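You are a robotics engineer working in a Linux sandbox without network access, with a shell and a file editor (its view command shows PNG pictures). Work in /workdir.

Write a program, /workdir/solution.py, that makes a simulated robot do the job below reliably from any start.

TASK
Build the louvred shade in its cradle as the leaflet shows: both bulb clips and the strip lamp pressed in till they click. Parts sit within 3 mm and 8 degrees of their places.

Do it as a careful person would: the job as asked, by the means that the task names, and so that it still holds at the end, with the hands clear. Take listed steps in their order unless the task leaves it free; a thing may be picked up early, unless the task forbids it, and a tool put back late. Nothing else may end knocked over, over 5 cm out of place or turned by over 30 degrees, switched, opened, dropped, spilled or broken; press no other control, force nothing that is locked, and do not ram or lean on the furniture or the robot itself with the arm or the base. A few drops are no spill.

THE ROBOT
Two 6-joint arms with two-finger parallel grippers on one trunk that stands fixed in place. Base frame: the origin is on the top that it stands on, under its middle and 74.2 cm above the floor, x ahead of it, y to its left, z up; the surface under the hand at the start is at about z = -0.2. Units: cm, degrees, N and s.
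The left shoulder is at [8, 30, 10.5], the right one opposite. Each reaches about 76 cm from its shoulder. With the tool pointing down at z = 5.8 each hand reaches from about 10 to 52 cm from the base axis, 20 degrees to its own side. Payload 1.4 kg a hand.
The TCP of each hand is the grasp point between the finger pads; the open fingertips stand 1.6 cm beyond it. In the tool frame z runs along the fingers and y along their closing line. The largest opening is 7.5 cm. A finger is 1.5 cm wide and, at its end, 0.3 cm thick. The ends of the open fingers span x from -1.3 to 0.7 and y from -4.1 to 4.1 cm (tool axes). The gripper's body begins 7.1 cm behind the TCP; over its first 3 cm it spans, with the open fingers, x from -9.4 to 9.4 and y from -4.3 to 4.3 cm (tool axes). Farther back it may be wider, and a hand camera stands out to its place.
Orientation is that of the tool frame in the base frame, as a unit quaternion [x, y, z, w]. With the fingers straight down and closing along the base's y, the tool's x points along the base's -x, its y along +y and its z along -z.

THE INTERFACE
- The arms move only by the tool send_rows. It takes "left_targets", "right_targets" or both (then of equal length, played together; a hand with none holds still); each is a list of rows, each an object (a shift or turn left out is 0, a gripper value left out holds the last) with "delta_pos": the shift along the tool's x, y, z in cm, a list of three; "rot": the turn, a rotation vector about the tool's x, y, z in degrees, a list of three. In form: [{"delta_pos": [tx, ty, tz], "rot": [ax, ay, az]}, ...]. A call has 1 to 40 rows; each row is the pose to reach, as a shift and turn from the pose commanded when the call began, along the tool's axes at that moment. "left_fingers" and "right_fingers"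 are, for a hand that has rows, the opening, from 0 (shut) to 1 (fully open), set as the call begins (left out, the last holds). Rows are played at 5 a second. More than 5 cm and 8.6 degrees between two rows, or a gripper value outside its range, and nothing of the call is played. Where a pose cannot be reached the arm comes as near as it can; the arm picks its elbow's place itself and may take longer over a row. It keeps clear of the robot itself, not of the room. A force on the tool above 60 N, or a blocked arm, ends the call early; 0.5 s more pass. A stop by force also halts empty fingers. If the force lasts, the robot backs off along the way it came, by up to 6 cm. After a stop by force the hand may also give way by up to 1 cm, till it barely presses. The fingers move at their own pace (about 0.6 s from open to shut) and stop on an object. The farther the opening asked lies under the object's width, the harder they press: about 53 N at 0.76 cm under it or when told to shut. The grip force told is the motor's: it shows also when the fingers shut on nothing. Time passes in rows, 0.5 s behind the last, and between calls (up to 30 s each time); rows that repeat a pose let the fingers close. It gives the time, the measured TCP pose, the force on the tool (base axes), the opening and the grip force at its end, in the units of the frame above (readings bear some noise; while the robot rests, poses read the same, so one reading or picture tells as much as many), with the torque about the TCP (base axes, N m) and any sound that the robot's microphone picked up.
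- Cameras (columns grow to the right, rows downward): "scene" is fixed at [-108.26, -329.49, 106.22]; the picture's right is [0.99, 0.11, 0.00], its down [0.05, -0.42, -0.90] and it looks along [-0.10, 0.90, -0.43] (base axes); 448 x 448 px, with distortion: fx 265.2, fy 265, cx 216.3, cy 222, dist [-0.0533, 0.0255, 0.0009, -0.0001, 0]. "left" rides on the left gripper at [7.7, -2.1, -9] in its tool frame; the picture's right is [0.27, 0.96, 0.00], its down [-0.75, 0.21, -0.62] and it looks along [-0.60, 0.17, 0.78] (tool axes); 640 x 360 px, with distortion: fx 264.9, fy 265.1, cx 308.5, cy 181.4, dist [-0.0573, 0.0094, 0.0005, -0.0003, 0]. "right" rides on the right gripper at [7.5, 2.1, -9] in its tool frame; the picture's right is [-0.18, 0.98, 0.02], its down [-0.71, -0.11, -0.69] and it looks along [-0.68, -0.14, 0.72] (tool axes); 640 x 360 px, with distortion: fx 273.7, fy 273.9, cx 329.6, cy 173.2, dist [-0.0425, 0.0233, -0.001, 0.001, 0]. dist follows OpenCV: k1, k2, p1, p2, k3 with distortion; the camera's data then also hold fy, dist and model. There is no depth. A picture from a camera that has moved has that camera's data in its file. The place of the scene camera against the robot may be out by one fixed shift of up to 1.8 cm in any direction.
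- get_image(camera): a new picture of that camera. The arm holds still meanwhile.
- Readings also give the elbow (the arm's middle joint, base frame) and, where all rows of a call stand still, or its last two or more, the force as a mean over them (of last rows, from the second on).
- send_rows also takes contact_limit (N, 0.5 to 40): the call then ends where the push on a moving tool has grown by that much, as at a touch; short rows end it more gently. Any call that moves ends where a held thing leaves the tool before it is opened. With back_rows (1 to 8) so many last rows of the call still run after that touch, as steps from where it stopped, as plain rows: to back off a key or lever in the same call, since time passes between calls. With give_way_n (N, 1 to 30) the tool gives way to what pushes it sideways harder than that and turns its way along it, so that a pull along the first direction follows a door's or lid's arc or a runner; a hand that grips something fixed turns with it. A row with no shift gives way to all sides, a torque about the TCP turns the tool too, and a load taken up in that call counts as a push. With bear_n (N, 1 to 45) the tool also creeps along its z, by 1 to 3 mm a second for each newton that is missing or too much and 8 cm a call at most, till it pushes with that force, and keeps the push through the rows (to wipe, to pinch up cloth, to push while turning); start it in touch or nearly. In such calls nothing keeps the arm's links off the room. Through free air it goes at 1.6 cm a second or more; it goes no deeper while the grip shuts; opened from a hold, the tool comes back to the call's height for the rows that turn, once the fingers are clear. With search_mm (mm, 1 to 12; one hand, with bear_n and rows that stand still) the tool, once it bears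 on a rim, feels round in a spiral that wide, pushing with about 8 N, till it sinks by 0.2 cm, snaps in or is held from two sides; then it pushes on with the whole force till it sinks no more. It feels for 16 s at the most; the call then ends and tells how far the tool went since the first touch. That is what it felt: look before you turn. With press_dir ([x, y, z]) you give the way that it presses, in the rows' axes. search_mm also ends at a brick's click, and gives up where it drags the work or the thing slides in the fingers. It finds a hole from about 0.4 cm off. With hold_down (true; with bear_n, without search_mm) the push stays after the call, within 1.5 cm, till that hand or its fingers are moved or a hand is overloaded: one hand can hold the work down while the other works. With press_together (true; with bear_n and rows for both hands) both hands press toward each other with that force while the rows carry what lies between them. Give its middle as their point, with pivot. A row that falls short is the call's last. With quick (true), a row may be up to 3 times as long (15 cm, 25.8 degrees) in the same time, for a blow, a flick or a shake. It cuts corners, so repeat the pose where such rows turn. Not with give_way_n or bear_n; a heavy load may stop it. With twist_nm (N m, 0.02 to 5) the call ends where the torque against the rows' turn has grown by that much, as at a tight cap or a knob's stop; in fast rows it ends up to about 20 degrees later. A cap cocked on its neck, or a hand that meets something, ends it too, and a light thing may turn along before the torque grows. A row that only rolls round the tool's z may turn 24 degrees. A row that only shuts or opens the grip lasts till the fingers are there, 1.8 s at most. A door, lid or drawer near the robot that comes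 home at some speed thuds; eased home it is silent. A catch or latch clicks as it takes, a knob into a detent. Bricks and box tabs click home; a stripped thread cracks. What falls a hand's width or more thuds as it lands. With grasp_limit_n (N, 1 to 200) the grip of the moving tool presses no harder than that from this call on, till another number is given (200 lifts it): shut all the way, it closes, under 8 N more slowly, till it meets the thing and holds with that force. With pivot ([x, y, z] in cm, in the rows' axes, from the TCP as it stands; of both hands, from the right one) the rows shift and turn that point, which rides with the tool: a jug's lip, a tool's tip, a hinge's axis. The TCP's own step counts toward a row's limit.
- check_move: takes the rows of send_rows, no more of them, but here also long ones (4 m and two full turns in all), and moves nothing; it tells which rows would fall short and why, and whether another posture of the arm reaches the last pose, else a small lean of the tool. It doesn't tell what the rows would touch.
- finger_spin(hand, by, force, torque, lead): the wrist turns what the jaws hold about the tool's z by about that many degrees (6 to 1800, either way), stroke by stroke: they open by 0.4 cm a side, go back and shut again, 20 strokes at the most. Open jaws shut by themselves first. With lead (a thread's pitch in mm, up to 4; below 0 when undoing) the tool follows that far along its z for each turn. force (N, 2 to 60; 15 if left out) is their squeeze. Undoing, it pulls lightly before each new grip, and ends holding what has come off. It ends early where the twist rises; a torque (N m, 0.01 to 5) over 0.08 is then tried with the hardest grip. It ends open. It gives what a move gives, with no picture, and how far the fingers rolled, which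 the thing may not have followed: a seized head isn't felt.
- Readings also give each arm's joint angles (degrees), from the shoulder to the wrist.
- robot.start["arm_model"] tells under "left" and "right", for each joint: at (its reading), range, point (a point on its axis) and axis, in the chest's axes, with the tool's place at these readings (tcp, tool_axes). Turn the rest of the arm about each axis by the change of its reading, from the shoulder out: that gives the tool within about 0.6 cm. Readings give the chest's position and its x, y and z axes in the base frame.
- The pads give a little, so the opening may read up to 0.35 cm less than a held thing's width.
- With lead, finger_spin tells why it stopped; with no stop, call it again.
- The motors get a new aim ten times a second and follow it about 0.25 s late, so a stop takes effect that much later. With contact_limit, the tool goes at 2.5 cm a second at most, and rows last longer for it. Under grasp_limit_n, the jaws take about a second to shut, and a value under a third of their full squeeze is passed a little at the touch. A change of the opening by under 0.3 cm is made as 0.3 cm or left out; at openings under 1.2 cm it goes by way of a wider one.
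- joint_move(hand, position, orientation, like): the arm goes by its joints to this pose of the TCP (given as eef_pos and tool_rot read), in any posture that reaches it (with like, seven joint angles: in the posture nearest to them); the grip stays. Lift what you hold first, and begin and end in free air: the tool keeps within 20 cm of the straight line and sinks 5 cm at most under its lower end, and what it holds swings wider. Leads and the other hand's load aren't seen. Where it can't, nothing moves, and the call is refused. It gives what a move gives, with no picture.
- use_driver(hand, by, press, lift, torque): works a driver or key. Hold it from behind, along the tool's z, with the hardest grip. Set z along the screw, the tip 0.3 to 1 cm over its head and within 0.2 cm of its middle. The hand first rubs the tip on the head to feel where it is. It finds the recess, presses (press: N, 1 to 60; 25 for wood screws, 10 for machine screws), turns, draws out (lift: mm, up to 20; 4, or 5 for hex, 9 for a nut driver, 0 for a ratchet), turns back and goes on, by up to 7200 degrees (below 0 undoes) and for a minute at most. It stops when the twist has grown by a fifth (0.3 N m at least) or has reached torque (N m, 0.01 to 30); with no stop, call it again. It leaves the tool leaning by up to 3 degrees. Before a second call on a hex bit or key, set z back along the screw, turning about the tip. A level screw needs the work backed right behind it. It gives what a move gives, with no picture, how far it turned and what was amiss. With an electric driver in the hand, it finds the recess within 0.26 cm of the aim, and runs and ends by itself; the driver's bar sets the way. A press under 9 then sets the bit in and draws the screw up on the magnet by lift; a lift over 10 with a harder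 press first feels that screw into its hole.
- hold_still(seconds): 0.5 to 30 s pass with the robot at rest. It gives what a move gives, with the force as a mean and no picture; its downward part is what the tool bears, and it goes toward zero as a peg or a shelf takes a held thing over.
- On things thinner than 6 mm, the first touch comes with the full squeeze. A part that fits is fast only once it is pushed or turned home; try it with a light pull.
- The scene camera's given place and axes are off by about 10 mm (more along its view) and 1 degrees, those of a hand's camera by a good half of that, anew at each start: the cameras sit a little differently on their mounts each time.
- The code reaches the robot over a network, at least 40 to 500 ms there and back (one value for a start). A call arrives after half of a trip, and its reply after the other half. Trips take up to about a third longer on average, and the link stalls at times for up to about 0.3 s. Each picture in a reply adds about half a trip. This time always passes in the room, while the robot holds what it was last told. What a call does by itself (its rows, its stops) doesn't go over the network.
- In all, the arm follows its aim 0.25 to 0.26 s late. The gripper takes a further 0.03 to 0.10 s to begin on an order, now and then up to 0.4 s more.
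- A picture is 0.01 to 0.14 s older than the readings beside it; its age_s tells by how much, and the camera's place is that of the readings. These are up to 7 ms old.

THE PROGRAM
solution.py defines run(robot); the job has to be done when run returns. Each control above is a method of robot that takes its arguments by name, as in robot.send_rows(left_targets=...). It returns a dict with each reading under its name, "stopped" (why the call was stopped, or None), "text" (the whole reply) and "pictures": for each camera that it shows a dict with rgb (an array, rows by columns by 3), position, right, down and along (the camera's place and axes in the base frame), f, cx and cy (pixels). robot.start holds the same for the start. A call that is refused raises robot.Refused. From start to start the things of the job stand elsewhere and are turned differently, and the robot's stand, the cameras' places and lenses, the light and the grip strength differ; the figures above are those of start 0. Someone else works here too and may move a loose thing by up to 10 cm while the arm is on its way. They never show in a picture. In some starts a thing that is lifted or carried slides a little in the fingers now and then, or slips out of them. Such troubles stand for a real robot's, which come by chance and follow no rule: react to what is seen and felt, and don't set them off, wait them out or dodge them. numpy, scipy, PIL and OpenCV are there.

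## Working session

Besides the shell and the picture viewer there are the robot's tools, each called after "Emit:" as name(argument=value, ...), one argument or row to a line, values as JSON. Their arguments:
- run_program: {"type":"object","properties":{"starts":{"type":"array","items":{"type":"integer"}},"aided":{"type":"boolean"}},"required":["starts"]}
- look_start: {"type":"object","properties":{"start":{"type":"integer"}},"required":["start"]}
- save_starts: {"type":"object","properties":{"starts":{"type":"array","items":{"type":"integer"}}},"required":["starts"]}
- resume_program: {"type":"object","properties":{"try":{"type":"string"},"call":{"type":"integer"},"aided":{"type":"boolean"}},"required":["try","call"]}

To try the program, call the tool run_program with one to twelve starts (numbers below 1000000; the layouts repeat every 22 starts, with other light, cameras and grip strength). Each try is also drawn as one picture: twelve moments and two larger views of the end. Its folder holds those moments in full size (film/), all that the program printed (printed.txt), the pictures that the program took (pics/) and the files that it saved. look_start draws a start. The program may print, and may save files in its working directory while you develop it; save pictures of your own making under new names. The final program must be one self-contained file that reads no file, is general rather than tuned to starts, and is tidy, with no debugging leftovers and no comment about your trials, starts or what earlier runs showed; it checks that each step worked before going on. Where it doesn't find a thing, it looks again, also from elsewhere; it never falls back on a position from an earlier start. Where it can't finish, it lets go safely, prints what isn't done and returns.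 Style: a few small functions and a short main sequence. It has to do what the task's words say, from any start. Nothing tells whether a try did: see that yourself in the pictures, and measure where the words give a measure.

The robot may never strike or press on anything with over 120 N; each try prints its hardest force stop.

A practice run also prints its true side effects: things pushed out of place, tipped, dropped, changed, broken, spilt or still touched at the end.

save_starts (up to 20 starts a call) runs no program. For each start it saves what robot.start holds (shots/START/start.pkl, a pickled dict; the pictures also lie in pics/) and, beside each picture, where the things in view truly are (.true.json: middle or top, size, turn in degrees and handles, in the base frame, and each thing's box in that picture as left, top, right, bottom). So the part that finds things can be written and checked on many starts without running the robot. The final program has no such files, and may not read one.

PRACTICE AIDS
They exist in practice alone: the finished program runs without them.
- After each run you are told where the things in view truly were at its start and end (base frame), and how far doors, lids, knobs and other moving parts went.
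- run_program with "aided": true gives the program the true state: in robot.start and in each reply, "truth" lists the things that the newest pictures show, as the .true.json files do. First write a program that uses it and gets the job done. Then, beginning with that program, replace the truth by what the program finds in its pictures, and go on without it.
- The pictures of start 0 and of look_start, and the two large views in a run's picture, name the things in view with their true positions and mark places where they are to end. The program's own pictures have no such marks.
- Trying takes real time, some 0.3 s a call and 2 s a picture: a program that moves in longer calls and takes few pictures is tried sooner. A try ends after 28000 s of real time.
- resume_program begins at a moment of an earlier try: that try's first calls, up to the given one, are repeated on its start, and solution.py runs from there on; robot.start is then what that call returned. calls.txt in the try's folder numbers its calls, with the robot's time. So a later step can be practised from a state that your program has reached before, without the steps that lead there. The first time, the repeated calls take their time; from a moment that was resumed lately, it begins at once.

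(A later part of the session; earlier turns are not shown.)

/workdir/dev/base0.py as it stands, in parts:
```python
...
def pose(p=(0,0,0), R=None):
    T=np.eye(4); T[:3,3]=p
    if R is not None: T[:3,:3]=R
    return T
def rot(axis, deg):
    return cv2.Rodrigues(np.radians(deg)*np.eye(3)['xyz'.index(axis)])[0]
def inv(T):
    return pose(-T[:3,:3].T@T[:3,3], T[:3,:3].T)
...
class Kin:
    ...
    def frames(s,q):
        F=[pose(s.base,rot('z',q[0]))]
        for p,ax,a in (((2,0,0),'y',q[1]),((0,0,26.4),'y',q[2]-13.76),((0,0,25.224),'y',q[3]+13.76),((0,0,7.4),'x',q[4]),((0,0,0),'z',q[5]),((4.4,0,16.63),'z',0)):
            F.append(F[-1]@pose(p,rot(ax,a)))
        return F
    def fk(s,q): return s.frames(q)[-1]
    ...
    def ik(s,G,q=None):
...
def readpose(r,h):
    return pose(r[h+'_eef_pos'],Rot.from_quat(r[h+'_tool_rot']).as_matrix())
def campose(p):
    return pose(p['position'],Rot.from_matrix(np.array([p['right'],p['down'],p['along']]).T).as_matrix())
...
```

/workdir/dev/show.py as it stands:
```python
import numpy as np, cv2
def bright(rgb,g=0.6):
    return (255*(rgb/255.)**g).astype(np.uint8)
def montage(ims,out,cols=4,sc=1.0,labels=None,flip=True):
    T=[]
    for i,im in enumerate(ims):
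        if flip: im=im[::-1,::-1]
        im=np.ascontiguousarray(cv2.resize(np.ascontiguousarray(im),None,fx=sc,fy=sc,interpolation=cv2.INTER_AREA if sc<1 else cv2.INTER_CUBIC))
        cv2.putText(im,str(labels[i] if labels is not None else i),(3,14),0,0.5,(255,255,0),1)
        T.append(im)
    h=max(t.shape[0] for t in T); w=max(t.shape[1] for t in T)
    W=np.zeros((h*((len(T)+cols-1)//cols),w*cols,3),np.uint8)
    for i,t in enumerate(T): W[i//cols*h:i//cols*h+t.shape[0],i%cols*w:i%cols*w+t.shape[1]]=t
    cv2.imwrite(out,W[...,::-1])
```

View /workdir/pics/m.png

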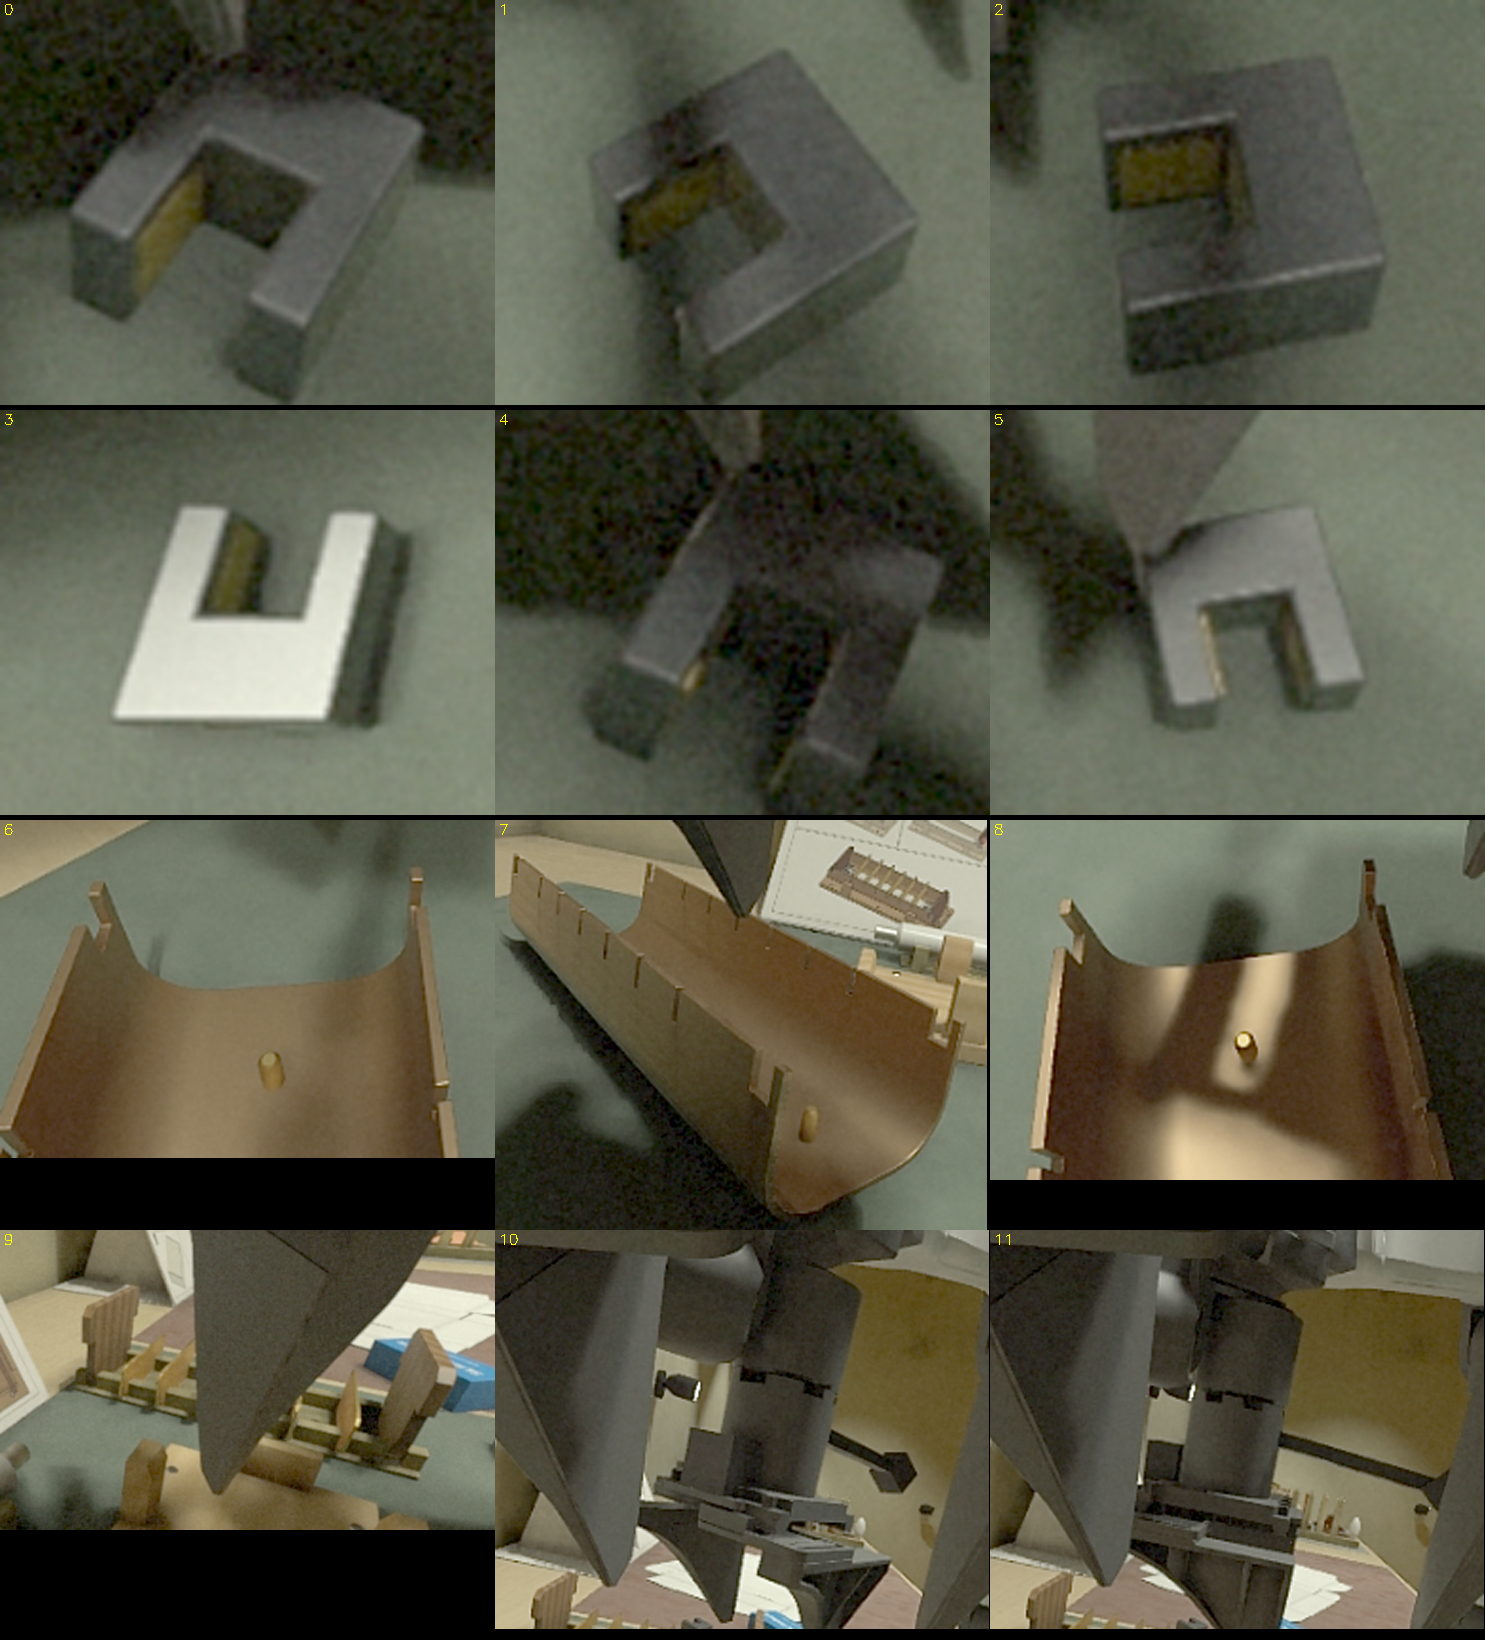

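```bash
cd /workdir && cat > dev/sfm1.py <<'EOF'
import sys; sys.path.insert(0,'dev')
from base0 import *; from show import *
np.set_printoptions(precision=2,suppress=True,linewidth=200)
log=[e for e in pickle.load(open('runs/005_start0/log.pkl','rb'))]
ids=[i for i,e in enumerate(log) if e['tag']=='view' or i in (41,92)]
mask={}
for h,i in (('left',41),('right',92)):
    st=np.array([cv2.GaussianBlur(log[j]['pic']['rgb'],(0,0),1.5).astype(np.float32) for j in ids if log[j]['h']==h])
    sat=(st.max(3)-st.min(3))/(st.max(3)+10)
    m=(np.percentile(sat,80,axis=0)<0.25).astype(np.uint8); m[:110]=0
    m=cv2.morphologyEx(m,cv2.MORPH_OPEN,np.ones((5,5)))
    mask[h]=1-cv2.dilate(m,np.ones((15,15)))
montage([bright(log[i]['pic']['rgb'])//(2-mask[h][...,None]) for h,i in (('left',41),('right',92))],'pics/m.png',2)
pickle.dump(mask,open('dev/mask0.pkl','wb'))
sift=cv2.SIFT_create(1500,contrastThreshold=0.012,edgeThreshold=8)
F={}
for i in ids:
    p=log[i]['pic']; g=cv2.cvtColor(bright(p['rgb'],0.6),cv2.COLOR_RGB2GRAY)
    k,d=sift.detectAndCompute(g,mask[log[i]['h']])
    K=np.array([[p['f'],0,p['cx']],[0,p['fy'],p['cy']],[0,0,1]])
    xy=cv2.undistortPoints(np.array([x.pt for x in k])[:,None]-0.25,K,np.array(p['dist']))[:,0]
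    d=np.sqrt(d/d.sum(1,keepdims=True))
    F[i]=(xy,d)
print([len(F[i][0]) for i in ids])
M=[]
for a in ids:
    for b in ids:
        if b<=a: continue
        S=F[a][1]@F[b][1].T; j=S.argmax(1); s=np.sqrt(np.maximum(0,2-2*np.sort(S,1)[:,-2:]))
        ok=(s[:,1]<0.8*s[:,0])&(S.argmax(0)[j]==np.arange(len(j)))
        ia=np.nonzero(ok)[0]; ib=j[ok]
        if len(ia)<12: continue
        E,inl=cv2.findEssentialMat(F[a][0][ia],F[b][0][ib],np.eye(3),cv2.USAC_MAGSAC,0.999,1.0/270)
        if inl is None or inl.sum()<12: continue
        inl=inl.ravel()>0
        A,B=campose(log[a]['pic']),campose(log[b]['pic'])
        ra=np.c_[F[a][0][ia],np.ones(len(ia))]@A[:3,:3].T; rb=np.c_[F[b][0][ib],np.ones(len(ia))]@B[:3,:3].T
        n=np.cross(ra,rb); n/=np.linalg.norm(n,axis=1)[:,None]
        inl&=np.abs(n@(A[:3,3]-B[:3,3]))<5
        if inl.sum()>=12: M.append((a,b,ia[inl],ib[inl]))
print(len(M),sum(len(m[2]) for m in M))
print({i:sum(len(m[2]) for m in M if i in m[:2]) for i in ids})
pickle.dump(({i:F[i][0] for i in ids},M),open('dev/match0.pkl','wb'))
EOF
time python3 dev/sfm1.py
```

```text
[420, 518, 824, 459, 346, 188, 329, 510, 708, 763, 712, 619, 807, 518, 685, 694, 782, 753, 675, 784, 485, 778, 638, 361, 500, 508, 383, 451, 615, 599, 615, 507, 582, 758, 585, 704, 704, 705, 1019, 358, 256, 828, 1316, 1373, 1159, 1258, 1262, 1252, 1420, 834, 848, 893, 813, 1263, 1049, 1174, 1358, 1377, 1236, 1356, 1291, 982, 1167, 1294, 1086, 1158, 1252, 1408, 1425, 1311, 1213, 1009, 988, 859, 1054, 1155, 1013, 822, 1021, 984, 1390, 1374, 1345, 1071, 1239, 1409, 1281]
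570 14332
{0: 106, 1: 254, 2: 617, 3: 429, 4: 148, 5: 0, 6: 0, 7: 57, 8: 535, 9: 515, 10: 643, 11: 217, 12: 505, 13: 85, 14: 603, 15: 1026, 16: 1216, 17: 709, 18: 777, 19: 736, 20: 82, 21: 238, 22: 343, 23: 30, 24: 54, 25: 65, 26: 109, 27: 268, 28: 272, 29: 253, 30: 163, 31: 12, 32: 247, 33: 482, 34: 281, 35: 46, 36: 163, 37: 138, 38: 421, 39: 40, 40: 0, 41: 695, 48: 770, 49: 636, 50: 940, 51: 1149, 52: 1241, 53: 1109, 54: 929, 55: 21, 56: 21, 57: 25, 58: 13, 59: 51, 60: 111, 61: 39, 62: 26, 63: 56, 64: 362, 65: 50, 66: 73, 67: 25, 68: 15, 69: 75, 70: 30, 71: 550, 72: 632, 73: 892, 74: 217, 75: 19, 76: 56, 77: 69, 78: 48, 79: 107, 80: 174, 81: 259, 82: 164, 83: 13, 84: 216, 85: 88, 86: 372, 87: 434, 88: 672, 89: 417, 90: 225, 91: 836, 92: 857}
real	1m43.778s
user	3m21.964s
sys	0m0.615s
```

View /workdir/pics/m.png

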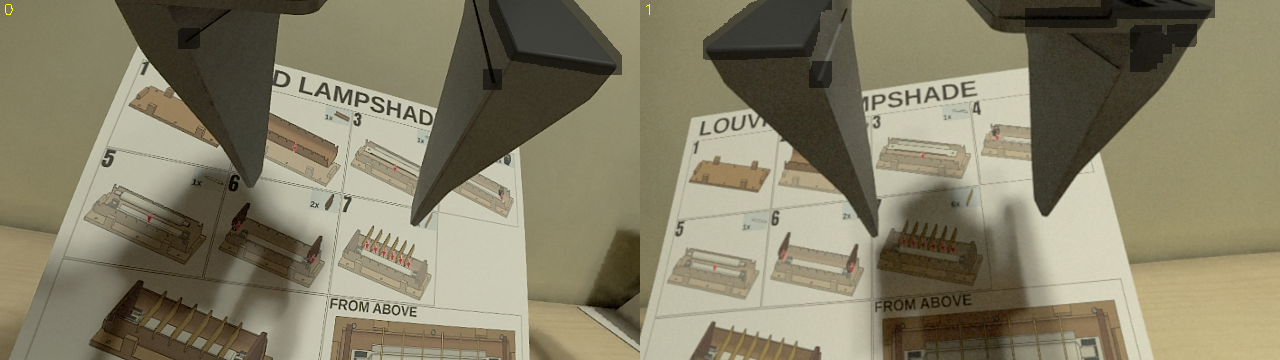

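```bash
cd /workdir && cat > dev/sfm2.py <<'EOF'
import sys; sys.path.insert(0,'dev')
from base0 import *; from show import *
import scipy.sparse as sp
np.set_printoptions(precision=2,suppress=True,linewidth=200)
log=pickle.load(open('runs/005_start0/log.pkl','rb'))
F,M=pickle.load(open('dev/match0.pkl','rb'))
ids=sorted(F); ix={i:k for k,i in enumerate(ids)}
def unit(x): x=np.c_[x,np.ones(len(x))]; return x/np.linalg.norm(x,axis=1)[:,None]
A=[];B=[];RA=[];RB=[]
for a,b,ia,ib in M:
    ok=np.linalg.norm(F[a][ia]-F[b][ib],axis=1)>0.03
    if ok.sum()<10: continue
    A+=[ix[a]]*ok.sum();B+=[ix[b]]*ok.sum();RA.append(unit(F[a][ia[ok]]));RB.append(unit(F[b][ib[ok]]))
A=np.array(A);B=np.array(B);RA=np.vstack(RA);RB=np.vstack(RB)
K={h:Kin(h) for h in('left','right')}
X={}
for h in K:
    Xs=[inv(readpose(log[i]['r'],h))@campose(log[i]['pic']) for i in ids if log[i]['h']==h]
    X[h]=pose(np.mean([x[:3,3] for x in Xs],0),Rot.from_matrix([x[:3,:3] for x in Xs]).mean().as_matrix())
    print(np.std([x[:3,3] for x in Xs],0))
Q=[K[log[i]['h']].ik(campose(log[i]['pic'])@inv(X[log[i]['h']]))[0] for i in ids]
E=[K[log[i]['h']].ik(log[i]['cmd'])[0]-q for i,q in zip(ids,Q)]
def grav(k,q):
    Fr=k.frames(q); m=[(1,[0,0,13],1.4),(2,[0,0,12],1.0),(3,[0,0,6],.45),(4,[0,0,1],.4),(5,[0,0,7],.7)]
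    t=np.zeros(6)
    for j,kk in enumerate((2,1,1,1,0,2)):
        for l,c,mm in m:
            if l>=j: t[j]+=np.cross(Fr[l][:3]@np.r_[c,1]-Fr[j][:3,3],[0,0,-9.81*mm])@Fr[j][:3,kk]/100
    return t
G=[grav(K[log[i]['h']],q) for i,q in zip(ids,Q)]
def tw(v): return pose(v[:3],cv2.Rodrigues(np.radians(v[3:]))[0])
N=len(ids)
def cams(x):
    C=[]
    for k,i in enumerate(ids):
        h=log[i]['h']; p=x[30*(h=='right'):][:30]; v=x[60+6*k:66+6*k]
        q=Q[k]+p[:6]+p[6:12]*G[k]+p[12:18]*np.clip(E[k]/0.6,-1,1)+v
        b=pose(K[h].base)
        C.append(b@tw(p[24:30])@inv(b)@K[h].fk(q)@X[h]@tw(p[18:24]))
    return np.array(C)
def solve(sig,sv,x=None):
    S=np.r_[sig,sig,np.tile(sv,N)]; x=np.zeros(len(S)) if x is None else x*(S>1e-3)
    for it,sc in enumerate([20,10,5,3,2,1,1,.6,.6,.6,.6,.6]):
        C=cams(x)
        D=np.zeros((6*N,len(x)))
        def dif(x2):
            C2=cams(x2); dR=C2[:,:3,:3]@C[:,:3,:3].transpose(0,2,1)
            return np.c_[C2[:,:3,3]-C[:,:3,3],dR[:,2,1],dR[:,0,2],dR[:,1,0]]/1e-3
        if it%4==0:
            for j in range(30):
                x2=x.copy(); x2[[j,30+j]]+=1e-3; d=dif(x2); r=np.array([log[i]['h']=='right' for i in ids])[:,None]
                D[:,j]=(d*~r).ravel(); D[:,30+j]=(d*r).ravel()
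            for j in range(6):
                x2=x.copy(); x2[60+j::6]+=1e-3; d=dif(x2)
                for k in range(N): D[6*k:6*k+6,60+6*k+j]=d[k]
            D0=D
        a=np.einsum('nij,nj->ni',C[A,:3,:3],RA); b=np.einsum('nij,nj->ni',C[B,:3,:3],RB); t=C[A,:3,3]-C[B,:3,3]
        den=np.sqrt((np.cross(a,t)**2).sum(1)+(np.cross(b,t)**2).sum(1))/270
        n=np.cross(a,b); r=(n*t).sum(1)/den
        n=n-t*((n*t).sum(1)/(t*t).sum(1))[:,None]
        w=1/(1+(r/sc)**2)/max(sc,0.5)
        V=np.c_[n,np.cross(a,np.cross(b,t)),-n,np.cross(b,np.cross(t,a))]*(w/den)[:,None]
        J=sp.csr_matrix((V.ravel(),(np.repeat(np.arange(len(r)),12),np.c_[6*A[:,None]+np.arange(6),6*B[:,None]+np.arange(6)].ravel())),shape=(len(r),6*N))
        H=D0.T@(J.T@J).toarray()@D0+np.diag(1/S**2)
        x=x-np.linalg.solve(H,D0.T@(J.T@(r*w))+x/S**2)
    print('median',np.median(np.abs(r)),'inl',(np.abs(r)<1).mean())
    return x,np.sqrt(np.diag(np.linalg.inv(H)))
z=[1e-4]*6
cnt=np.bincount(np.r_[A,B],minlength=N)
for name,sig,sv in (('off',np.r_[[2]*6,z,z,[.5]*6,z],z),('off+grav',np.r_[[2]*6,[.5]*6,z,[.5]*6,z],z),('+backlash',np.r_[[2]*6,[.5]*6,[.5]*6,[.5]*6,z],z),('+base',np.r_[[2]*6,[.5]*6,[.5]*6,[.5]*6,[.3]*6],z),('+free',np.r_[[2]*6,[.5]*6,[.5]*6,[.5]*6,z],[.3]*6)):
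    print(name); x,sd=solve(sig,np.array(sv))
    print(np.c_[x[:30].reshape(5,6),x[30:60].reshape(5,6)])
print(np.c_[sd[:30].reshape(5,6),sd[30:60].reshape(5,6)])
for k in np.nonzero(cnt>450)[0]: print(ids[k],x[60+6*k:66+6*k],sd[60+6*k:66+6*k].max().round(2),E[k].round(1),G[k][3:],Q[k].round())
pickle.dump({i:c for i,c in zip(ids,cams(x))},open('dev/cams0.pkl','wb'))
EOF
time python3 dev/sfm2.py
```

```text
[0.02 0.02 0.01]
[0.02 0.02 0.02]
off
median 0.506394443573127 inl 0.7379697927643133
[[-1.9   0.77 -0.7  -3.18 -1.26 -1.21 -1.13  0.22  0.53 -0.56  1.   -0.41]
 [ 0.    0.   -0.    0.    0.    0.    0.    0.    0.    0.   -0.    0.  ]
 [-0.   -0.   -0.    0.   -0.   -0.   -0.   -0.    0.   -0.   -0.    0.  ]
 [ 0.04  0.55  0.43 -0.3   0.26  0.08  0.25  0.05 -0.01 -0.25 -0.4  -0.48]
 [-0.    0.   -0.    0.    0.   -0.    0.   -0.    0.   -0.   -0.   -0.  ]]
off+grav
median 0.45121258855085644 inl 0.7653670530382859
[[-2.01  0.13  0.06 -2.7  -1.28 -1.29 -1.   -0.56  1.45 -1.06  0.9  -0.44]
 [ 0.    0.05 -0.15  0.45  0.96  0.   -0.    0.05 -0.03  0.35 -0.08 -0.  ]
 [-0.   -0.   -0.    0.   -0.   -0.   -0.   -0.    0.   -0.   -0.    0.  ]
 [ 0.04  0.47  0.67 -0.26  0.26  0.08  0.25  0.18  0.09 -0.09 -0.33 -0.43]
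 [-0.    0.   -0.    0.    0.   -0.    0.   -0.    0.   -0.   -0.   -0.  ]]
+backlash
median 0.24135437173790716 inl 0.8679311556023884
[[-1.66  0.32  0.16 -3.39 -1.25 -1.16 -1.04  0.08 -0.19 -0.73  0.75 -0.86]
 [ 0.    0.04 -0.05  0.33  0.55  0.   -0.    0.04  0.14  0.28  0.5  -0.  ]
 [-0.26 -0.03 -0.03 -0.04 -0.12 -0.04 -0.25 -0.06  0.   -0.01 -0.09 -0.08]
 [ 0.02  0.57  0.61 -0.18  0.25  0.08  0.18 -0.21  0.4  -0.53 -0.32 -0.42]
 [-0.    0.   -0.    0.   -0.   -0.    0.   -0.    0.   -0.    0.   -0.  ]]
+base
median 0.2394751245973707 inl 0.8669476642079382
[[-1.55  0.35  0.06 -3.39 -1.26 -1.17 -0.86  0.08 -0.11 -0.8   0.76 -0.83]
 [ 0.    0.04 -0.04  0.31  0.48  0.   -0.    0.04  0.13  0.3   0.35 -0.  ]
 [-0.25 -0.03 -0.02 -0.03 -0.12 -0.04 -0.25 -0.06  0.   -0.01 -0.09 -0.07]
 [ 0.01  0.57  0.59 -0.18  0.25  0.09  0.2  -0.22  0.38 -0.56 -0.33 -0.43]
 [-0.06  0.06 -0.04  0.07 -0.1  -0.03  0.06 -0.06  0.04 -0.02  0.06 -0.02]]
+free
median 0.1484048230624454 inl 0.8778363189322094
[[-1.77  0.49 -0.33 -3.31 -1.38 -1.24 -1.04  0.09 -0.08 -0.68  0.91 -0.84]
 [-0.    0.04 -0.01  0.3   0.33 -0.    0.    0.04  0.11  0.38  0.45  0.  ]
 [-0.24 -0.04  0.01 -0.01 -0.13 -0.06 -0.27 -0.05  0.   -0.01 -0.1  -0.08]
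 [ 0.05  0.56  0.63 -0.14  0.16 -0.    0.15 -0.22  0.44 -0.49 -0.23 -0.32]
 [-0.   -0.    0.    0.    0.   -0.    0.    0.   -0.   -0.   -0.   -0.  ]]
[[0.11 0.23 1.05 0.36 0.11 0.48 0.12 0.24 0.82 0.34 0.12 0.49]
 [0.5  0.03 0.18 0.19 0.35 0.5  0.5  0.03 0.15 0.2  0.34 0.5 ]
 [0.07 0.06 0.11 0.1  0.06 0.07 0.09 0.06 0.11 0.11 0.06 0.06]
 [0.1  0.05 0.08 0.07 0.3  0.37 0.11 0.06 0.08 0.08 0.34 0.35]
 [0.   0.   0.   0.   0.   0.   0.   0.   0.   0.   0.   0.  ]]
2 [ 0.1   0.04 -0.08  0.05 -0.1  -0.01] 0.17 [-0.3 -1.1  1.  -1.  -0.6 -0.8] [ 0.38 -0.18  0.  ] [-29.   7.  96.  63.  21.  32.]
8 [-0.05  0.    0.01  0.12  0.15 -0.11] 0.19 [-0.6  0.2  1.1 -1.  -1.   0.8] [0.71 0.16 0.  ] [-61. -28. 131.  49. -20. -71.]
9 [ 0.03  0.03  0.15  0.02  0.07 -0.11] 0.22 [-0.3  0.9  0.7 -0.8 -1.1 -0.7] [ 0.24  0.33 -0.  ] [-85. -23. 131.  63. -40. -72.]
10 [-0.02 -0.02  0.06  0.01  0.16 -0.08] 0.21 [ 0.4  0.6  1.  -0.7  0.6  0.5] [ 0.25  0.09 -0.  ] [-51.  -9. 117.  63. -10. -42.]
12 [-0.03  0.03 -0.02  0.03 -0.06 -0.06] 0.18 [ 0.4 -0.   0.8 -1.   0.8 -0.7] [ 0.72 -0.06  0.  ] [-60.  -3. 118.  39.   7. -57.]
14 [-0.02  0.05 -0.    0.02 -0.02  0.01] 0.2 [ 0.4  0.7  1.  -1.  -1.   0.7] [ 0.98  0.07 -0.  ] [-27.   5. 112.  25. -10. -82.]
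15 [-0.04  0.04  0.05 -0.15 -0.1  -0.01] 0.15 [-0.5  1.   0.9 -0.8  1.1  0.6] [ 0.66 -0.16  0.  ] [-28.   7. 102.  46.  20. -54.]
16 [-0.04  0.06  0.04 -0.04 -0.15  0.04] 0.22 [-0.4 -0.9 -1.6  0.9 -0.7 -0.6] [ 0.69 -0.03  0.  ] [-39.   6.  93.  55.   3. -56.]
17 [-0.12  0.05 -0.08  0.07 -0.12 -0.14] 0.19 [ 0.4  1.1  0.7 -0.6 -1.2  0.5] [ 0.65  0.13 -0.  ] [-28.  19.  89.  48. -16. -52.]
18 [-0.05  0.05 -0.04 -0.03 -0.09 -0.12] 0.2 [-0.3  0.5  0.8 -0.8 -0.   0.5] [0.52 0.13 0.  ] [-31.  30.  72.  58. -16. -41.]
19 [ 0.04  0.09 -0.09  0.04 -0.05  0.05] 0.19 [-0.2 -0.1  0.4 -0.7 -1.1  0.7] [0.35 0.22 0.  ] [-57.  36.  66.  65. -26. -35.]
33 [ 0.11 -0.02  0.04 -0.09  0.15  0.03] 0.2 [ 0.7  1.1  0.4 -0.6 -0.8 -0.8] [-0.2   0.15  0.  ] [-63.   5. 100.  82. -17.  -2.]
41 [ 0.    0.03 -0.03  0.04 -0.09  0.04] 0.24 [-0.3  1.2 -1.4 -0.6 -0.9  0.5] [0.94 0.03 0.  ] [-28.  26.  61.  56.  -4. -12.]
48 [ 0.05  0.08 -0.12  0.06  0.06  0.06] 0.16 [ 0.   0.9  0.3 -0.8  0.6  0.6] [ 0.63 -0.04 -0.  ] [33. 26. 81. 50.  4.  6.]
49 [ 0.01 -0.01 -0.05  0.01  0.12  0.02] 0.18 [-0.3  0.8  0.9 -1.1 -0.6  0.9] [0.64 0.08 0.  ] [ 28.  26.  80.  50. -10.  12.]
50 [-0.   -0.01  0.02 -0.07  0.06  0.03] 0.17 [-0.3 -0.9  0.6 -0.8  0.5 -0.7] [ 0.41  0.07 -0.  ] [ 27.  14.  96.  55.  -8. -27.]
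51 [-0.01  0.05 -0.09  0.14  0.06  0.07] 0.17 [ 0.2 -1.2  0.9 -1.   0.5  0.5] [0.36 0.   0.  ] [40.  5. 98. 64. -0. -8.]
52 [ 0.    0.07 -0.08  0.08  0.03 -0.07] 0.17 [ 0.4 -0.9  0.8 -1.   0.7  0.8] [ 0.36 -0.09 -0.  ] [ 45.   3. 106.  58.  10.   3.]
53 [-0.01 -0.    0.04 -0.04  0.08  0.05] 0.17 [ 0.3 -1.1  0.6 -0.9  0.7 -0.9] [ 0.41 -0.15 -0.  ] [ 48.   0. 106.  59.  18. -15.]
54 [ 0.01 -0.07  0.05 -0.   -0.02  0.03] 0.22 [ 0.3  0.9 -1.2  1.  -0.9 -1. ] [ 0.52 -0.07 -0.  ] [ 56.   4.  94.  63.   9. -30.]
71 [-0.05 -0.04  0.08 -0.15  0.08 -0.1 ] 0.21 [ 0.2  0.7  0.9 -0.9 -1.1 -0.8] [ 0.59  0.25 -0.  ] [ 19.  12. 107.  38. -32.  90.]
72 [ 0.08  0.08  0.07 -0.05  0.22  0.13] 0.19 [ 0.3  1.   0.8 -0.8  0.5  0.7] [ 0.37 -0.01  0.  ] [48. 17. 90. 60.  2. 92.]
73 [ 0.03  0.02 -0.02  0.07  0.06 -0.01] 0.19 [-0.4  0.7  1.1 -1.1  0.6 -0.7] [ 0.1  -0.05 -0.  ] [44. 19. 79. 77.  6. 42.]
88 [ 0.03 -0.02  0.12  0.06  0.02  0.02] 0.18 [ 0.4  0.8  0.8 -0.9  1.  -0.8] [ 0.01 -0.3  -0.  ] [ 74.   4. 110.  66.  35.   8.]
91 [ 0.01 -0.04  0.05 -0.12  0.06  0.07] 0.2 [ 0.4 -0.9 -1.3 -1.  -0.7  0.8] [0.47 0.02 0.  ] [ 34.  -7. 110.  60.  -2. -77.]
92 [-0.09 -0.02  0.01 -0.02  0.01  0.01] 0.24 [-0.7  1.6 -1.6  1.3  0.3  0.6] [ 0.87 -0.02  0.  ] [28. 30. 55. 61.  3. 13.]
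real	0m6.338s
user	0m9.045s
sys	0m0.208s
```

```bash
cd /workdir && python3 - <<'EOF'
s=open('dev/sfm2.py').read()
s=s[:s.index("z=[1e-4]*6")]
s=s.replace("q=Q[k]+p[:6]+p[6:12]*G[k]+p[12:18]*np.clip(E[k]/0.6,-1,1)+v","q=Q[k]+p[:6]+p[6:12]*F1[k]+p[12:18]*F2[k]+p[24:30]*F3[k]+v").replace("b@tw(p[24:30])@inv(b)@","")
open('dev/sfm3.py','w').write(s)
EOF
cat > dev/t1.py <<'EOF'
exec(open('dev/sfm3.py').read())
z=[1e-4]*6
G=np.array(G);E=np.array(E);Q=np.array(Q)
kp=np.radians([80,80,80,10,10,10])
tau=G-kp*E
F1=tau; F3=np.radians(Q)
for t0 in (0.02,0.1,0.2,0.4,0.8):
    print('t0',t0); F2=np.tanh(tau/t0)
    x,sd=solve(np.r_[[2]*6,[.1]*3,[.5]*3,[.3]*6,[.5]*6,z],np.array(z))
    print(np.c_[x[:30].reshape(5,6),x[30:60].reshape(5,6)][:4])
F2=np.tanh(tau/0.3)
for name,F3 in (('lin',np.radians(Q)),('cos',np.cos(np.radians(Q))),('e',E)):
    print(name)
    x,sd=solve(np.r_[[2]*6,[.1]*3,[.5]*3,[.3]*6,[.5]*6,[.5]*6],np.array(z))
    print(np.c_[x[:30].reshape(5,6),x[30:60].reshape(5,6)])
EOF
python3 dev/t1.py
```

```text
[0.02 0.02 0.01]
[0.02 0.02 0.02]
t0 0.02
median 0.2277823953757794 inl 0.8703898840885143
[[-1.82  0.41 -0.41 -3.29 -1.29 -1.16 -1.13 -0.01  0.51 -0.79  0.77 -0.8 ]
 [ 0.11  0.03  0.02  0.29  0.39 -0.22  0.21  0.05  0.02  0.17  0.39  1.15]
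 [ 0.12  0.01 -0.01  0.02  0.08  0.07  0.02 -0.    0.01  0.12  0.03 -0.08]
 [ 0.01  0.54  0.63 -0.2   0.23  0.07  0.19 -0.11  0.27 -0.51 -0.36 -0.45]]
t0 0.1
median 0.21921631471864497 inl 0.8710221285563752
[[-1.82  0.39 -0.42 -3.27 -1.3  -1.16 -1.09  0.    0.42 -0.71  0.76 -0.78]
 [ 0.1   0.03  0.02  0.3   0.27 -0.21  0.06  0.05  0.03  0.12  0.3  -0.11]
 [ 0.13  0.01 -0.01  0.02  0.14  0.09  0.12  0.    0.01  0.16  0.07  0.11]
 [ 0.02  0.54  0.64 -0.2   0.22  0.06  0.16 -0.11  0.3  -0.5  -0.34 -0.42]]
t0 0.2
median 0.21634746844069216 inl 0.8724271162627327
[[-1.8   0.4  -0.39 -3.3  -1.31 -1.16 -1.08  0.02  0.43 -0.75  0.76 -0.8 ]
 [ 0.09  0.03  0.02  0.31  0.08 -0.07  0.05  0.05  0.03  0.06  0.21 -0.11]
 [ 0.13  0.01 -0.01  0.02  0.23  0.11  0.13  0.    0.01  0.21  0.13  0.16]
 [ 0.02  0.54  0.64 -0.19  0.22  0.06  0.15 -0.12  0.31 -0.51 -0.33 -0.42]]
t0 0.4
median 0.21910151338038641 inl 0.8721461187214612
[[-1.77  0.45 -0.37 -3.32 -1.3  -1.16 -1.08  0.09  0.45 -0.81  0.75 -0.81]
 [ 0.05  0.03  0.02  0.3  -0.42  0.1  -0.01  0.05  0.02 -0.16 -0.01  0.18]
 [ 0.17 -0.02 -0.01  0.03  0.57  0.13  0.19  0.    0.01  0.4   0.3   0.18]
 [ 0.02  0.53  0.64 -0.19  0.22  0.06  0.15 -0.14  0.31 -0.52 -0.32 -0.41]]
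t0 0.8
median 0.22624972818119596 inl 0.8709518791710572
[[-1.74  0.02 -0.38 -3.3  -1.27 -1.15 -1.1   0.08  0.43 -0.81  0.75 -0.8 ]
 [-0.05  0.03  0.02  0.27 -0.47  0.24 -0.22  0.05  0.02 -0.77  0.06  0.41]
 [ 0.34  0.44 -0.01  0.06  1.02  0.11  0.48  0.05  0.02  1.16  0.43  0.17]
 [ 0.02  0.51  0.65 -0.21  0.23  0.07  0.16 -0.16  0.31 -0.53 -0.32 -0.41]]
lin
median 0.20711119973331307 inl 0.8732701088865472
[[-1.8   0.32 -0.22 -3.44 -1.32 -1.18 -1.02  0.05  0.58 -0.27  0.77 -0.78]
 [ 0.06  0.02  0.02  0.35 -0.43  0.01  0.02  0.05  0.02 -0.04 -0.43  0.01]
 [ 0.15  0.01 -0.    0.04  0.44  0.14  0.16  0.    0.01  0.26  0.38  0.18]
 [ 0.03  0.53  0.69 -0.19  0.2   0.04  0.17 -0.19  0.41 -0.51 -0.33 -0.42]
 [-0.03  0.11 -0.01  0.06 -0.19 -0.01  0.   -0.09 -0.15 -0.27 -0.26 -0.03]]
cos
median 0.20717284209725398 inl 0.8729188619599578
[[-1.8   0.41 -0.32 -3.28 -1.32 -1.18 -1.03 -0.09  0.4  -0.64  1.05 -0.73]
 [ 0.07  0.02  0.02  0.26 -0.13 -0.01  0.07  0.05  0.02 -0.11  0.25  0.03]
 [ 0.15  0.   -0.01  0.04  0.36  0.14  0.13 -0.    0.01  0.28  0.15  0.16]
 [ 0.03  0.57  0.65 -0.17  0.21  0.05  0.16 -0.18  0.36 -0.55 -0.33 -0.4 ]
 [-0.06 -0.05  0.1   0.06  0.    0.02 -0.04  0.02  0.08  0.23 -0.3  -0.12]]
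e
median 0.20662840948941713 inl 0.8735511064278187
[[-1.75  0.21  0.01 -3.33 -1.32 -1.19 -1.    0.04  0.11 -0.69  0.77 -0.81]
 [ 0.    0.04 -0.03  0.36 -0.01  0.    0.    0.05  0.07  0.08  0.05  0.01]
 [ 0.15  0.01  0.    0.05  0.45  0.13  0.16  0.    0.    0.24  0.37  0.13]
 [ 0.03  0.51  0.69 -0.19  0.2   0.04  0.16 -0.19  0.4  -0.51 -0.32 -0.41]
 [-0.08  0.02 -0.07  0.01  0.08 -0.   -0.04  0.    0.08  0.04  0.07 -0.03]]
```

```bash
cd /workdir && cat >> dev/show.py <<'EOF'
def undist(p):
    K=np.array([[p['f'],0,p['cx']],[0,p['fy'],p['cy']],[0,0,1]])
    return cv2.undistort(p['rgb'],K,np.array(p['dist']))
def gridcrop(im,x,y,w,h,z,step=20):
    o=cv2.resize(np.ascontiguousarray(im[y:y+h,x:x+w]),None,fx=z,fy=z,interpolation=cv2.INTER_CUBIC)
    for u in range((x+step-1)//step*step,x+w,step):
        cv2.putText(o,str(u),(int((u-x+.5)*z)-10,o.shape[0]-3),0,0.35,(0,255,255),1)
        for v in range((y+step-1)//step*step,y+h,step):
            cv2.circle(o,(int((u-x+.5)*z),int((v-y+.5)*z)),1,(0,255,255),-1)
    for v in range((y+step-1)//step*step,y+h,step): cv2.putText(o,str(v),(0,int((v-y+.5)*z)+3),0,0.35,(0,255,255),1)
    return o
EOF
cat > dev/t1.py <<'EOF'
import sys; sys.path.insert(0,'dev')
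from base0 import *; from show import *
log=pickle.load(open('runs/005_start0/log.pkl','rb'))
ims=[]
for h,i in (('left',41),('right',92)):
    g=0
    for e in log:
        if e['h']==h and e['tag']=='view':
            L=np.log(undist(e['pic']).astype(np.float32).mean(2)+8); g=g+L
    g=(g-g.min())/(g.max()-g.min())
    ims.append(gridcrop(np.dstack([(g*255).astype(np.uint8)]*3),0,100,640,260,2.4))
ims.append(np.hstack([gridcrop(bright(undist(log[i]['pic']),.5),x,100,320,260,2.4) for i,x in ((45,150),(96,160))]))
montage(ims,'pics/m.png',1,flip=False)
print([(i,log[i]['r'][log[i]['h']+'_finger_gap']) for i in list(range(41,48))+list(range(92,99))])
EOF
python3 dev/t1.py
```

```text
[(41, 7.49), (42, 5.62), (43, 3.78), (44, 1.91), (45, 0.82), (46, 0.0), (47, 7.49), (92, 7.49), (93, 5.62), (94, 3.78), (95, 1.91), (96, 0.82), (97, 0.0), (98, 7.49)]
```

View /workdir/pics/m.png

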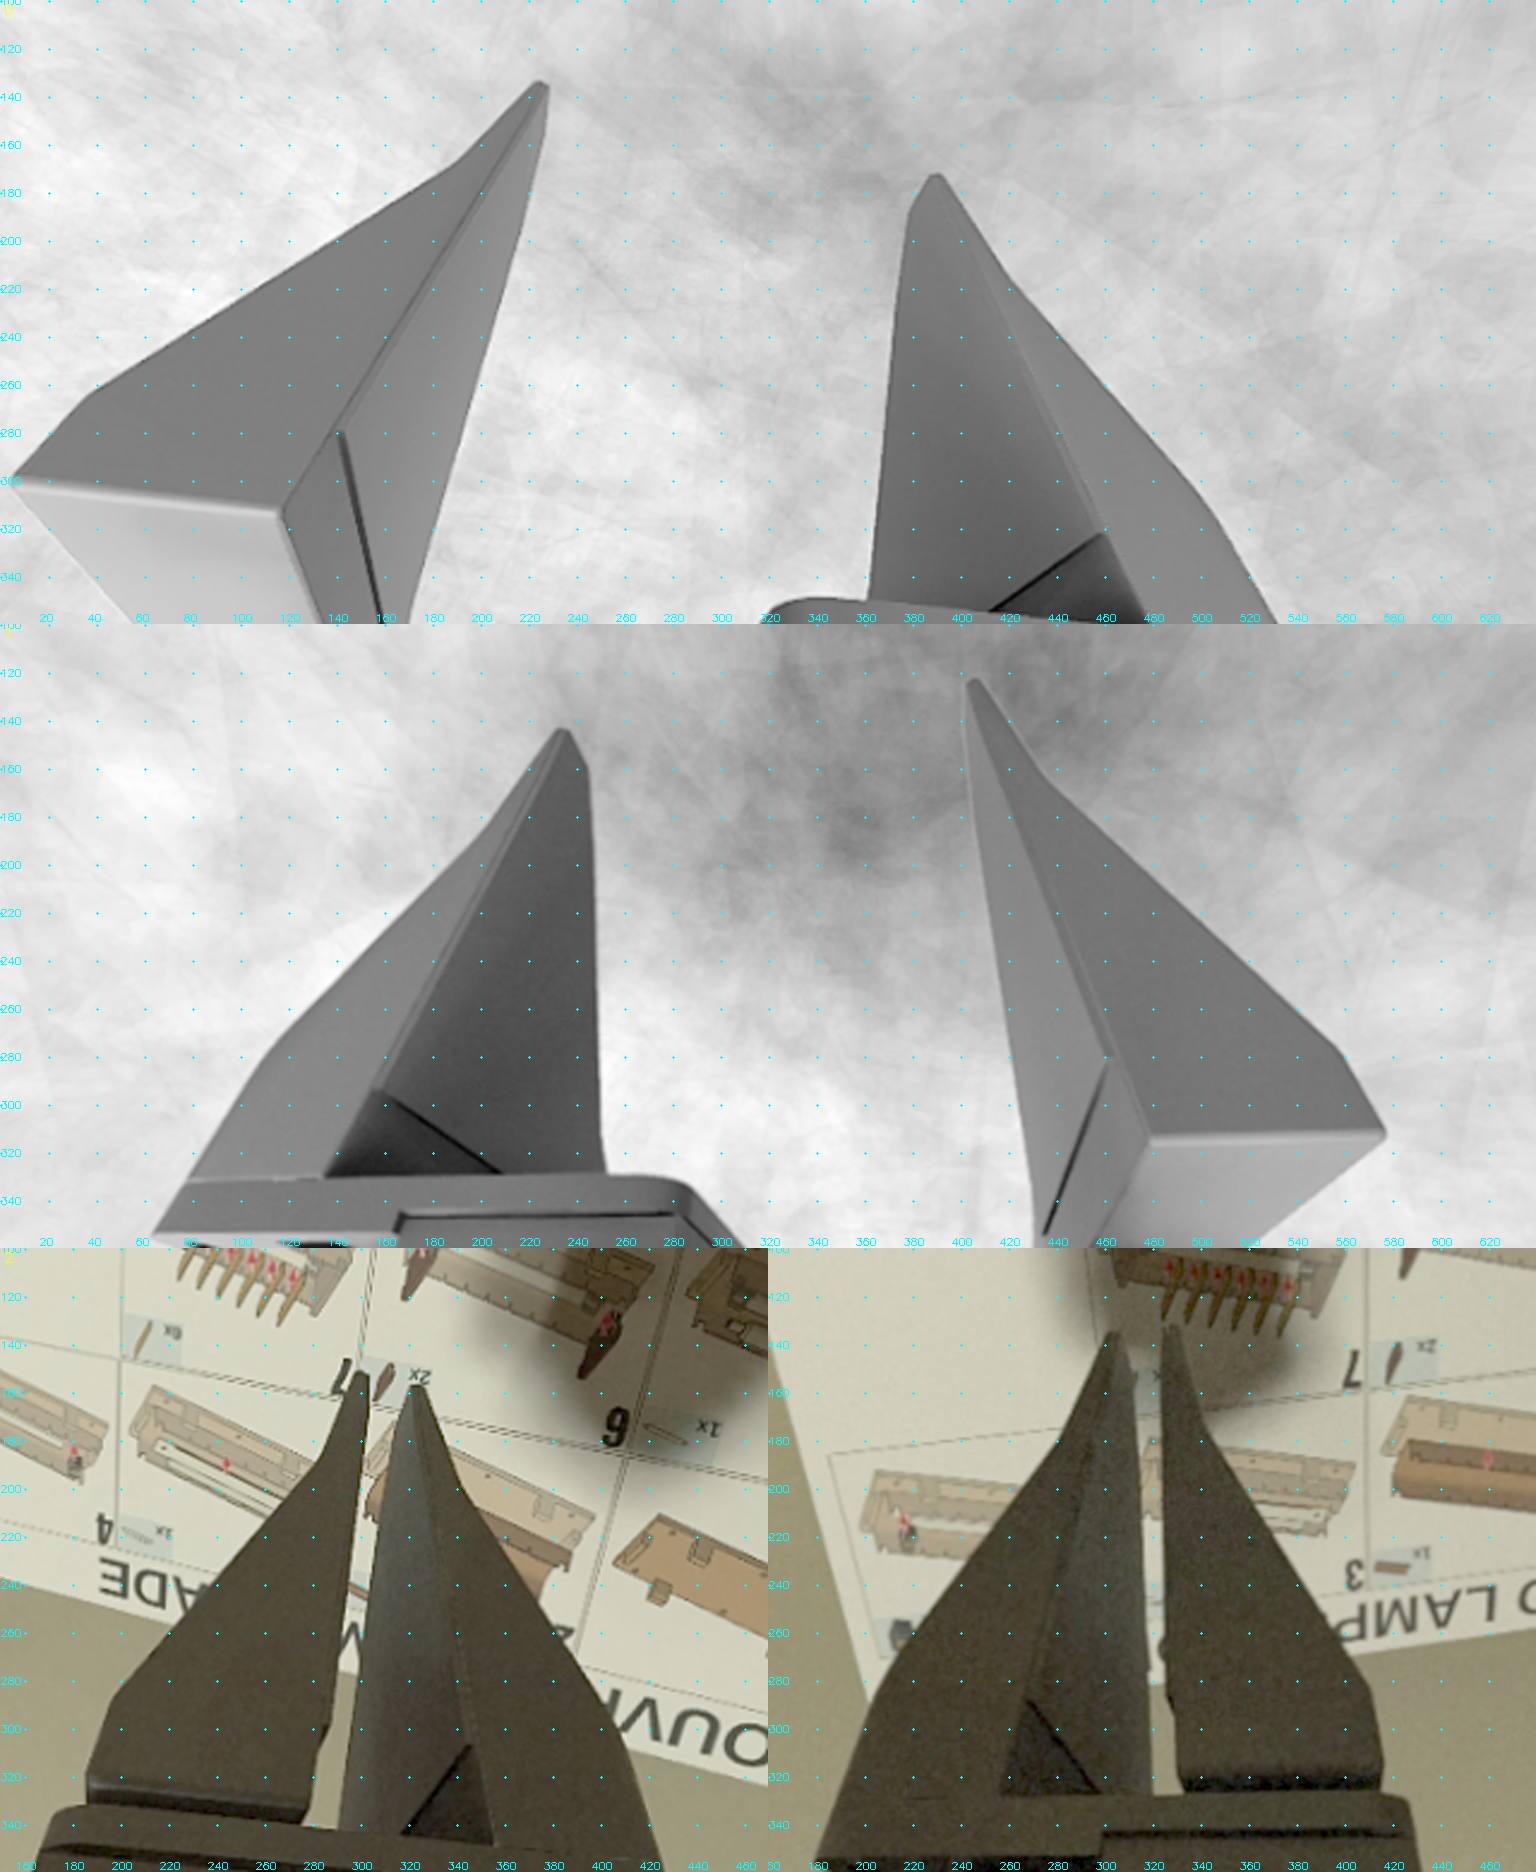

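```bash
cd /workdir && cat > dev/ortho.py <<'EOF'
import sys; sys.path.insert(0,'dev')
from base0 import *; from show import *
log=pickle.load(open('runs/005_start0/log.pkl','rb')); C=pickle.load(open('dev/cams0.pkl','rb'))
FM={}
for h,polys in (('left',[[(232,126),(175,360),(0,360),(0,285),(30,255)],[(390,162),(510,305),(540,360),(305,360),(320,342),(355,342),(370,185)]]),('right',[[(233,133),(252,160),(258,322),(290,324),(315,360),(50,360),(105,272)],[(400,113),(565,272),(588,312),(530,360),(424,360)]])):
    m=np.ones((360,640),np.uint8)
    for p in polys: cv2.fillPoly(m,[np.array(p)],0)
    FM[h]=m
def ortho(ids,T,u0,u1,v0,v1,ppc=40,grid=True,g=0.55):
    U,V=np.meshgrid(np.arange(u0,u1,1/ppc),np.arange(v1,v0,-1/ppc)); P=np.stack([U,V,0*U,0*U+1],-1)@T.T
    out=[]
    for i in ids:
        p=log[i]['pic']; c=P@inv(C[i]).T; z=np.maximum(c[...,2],.1)
        x=(c[...,0]/z*p['f']+p['cx']).astype(np.float32); y=(c[...,1]/z*p['fy']+p['cy']).astype(np.float32)
        o=cv2.remap(bright(undist(p),g),x,y,cv2.INTER_CUBIC).astype(np.float32); o[cv2.remap(FM[log[i]['h']],x,y,0)==0]=np.nan; out.append(o)
    o=np.nan_to_num(np.nanmean(out,0)).astype(np.uint8)
    if grid:
      st=1 if ppc>=25 else 5
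      for u in range(int(np.ceil(u0/st))*st,int(u1)+1,st):
        cv2.putText(o,str(u),(int((u-u0)*ppc)-5,o.shape[0]-3),0,0.35,(0,255,255),1)
        for v in range(int(np.ceil(v0/st))*st,int(v1)+1,st):
            cv2.circle(o,(round((u-u0)*ppc),round((v1-v)*ppc)),1,(0,255,255),-1); cv2.putText(o,str(v),(0,int((v1-v)*ppc)+3),0,0.35,(0,255,255),1)
    return o
def fr(x,y,z,yaw,s=0.975): return pose((x,y,z),rot('z',yaw)*s)
def top(z): return pose((0,0,z))
def side(y): return pose((0,y,0),rot('x',90))
def end(x): return pose((x,0,0),rot('z',90)@rot('x',90))
import warnings; warnings.simplefilter('ignore')
EOF
cat > dev/t1.py <<'EOF'
exec(open('dev/ortho.py').read())
montage([ortho(list(C),fr(0,0,-.2,-90,1),-50,60,0,60,10),ortho([2,13,15,16,19,22,23,24,32,34,35,36,37,64,71,73,91],fr(36.5,1,0.8,-85),-18,18,-8,8,40)],'pics/m.png',1,flip=False)
EOF
python3 dev/t1.py
```

```text
(no output)
```

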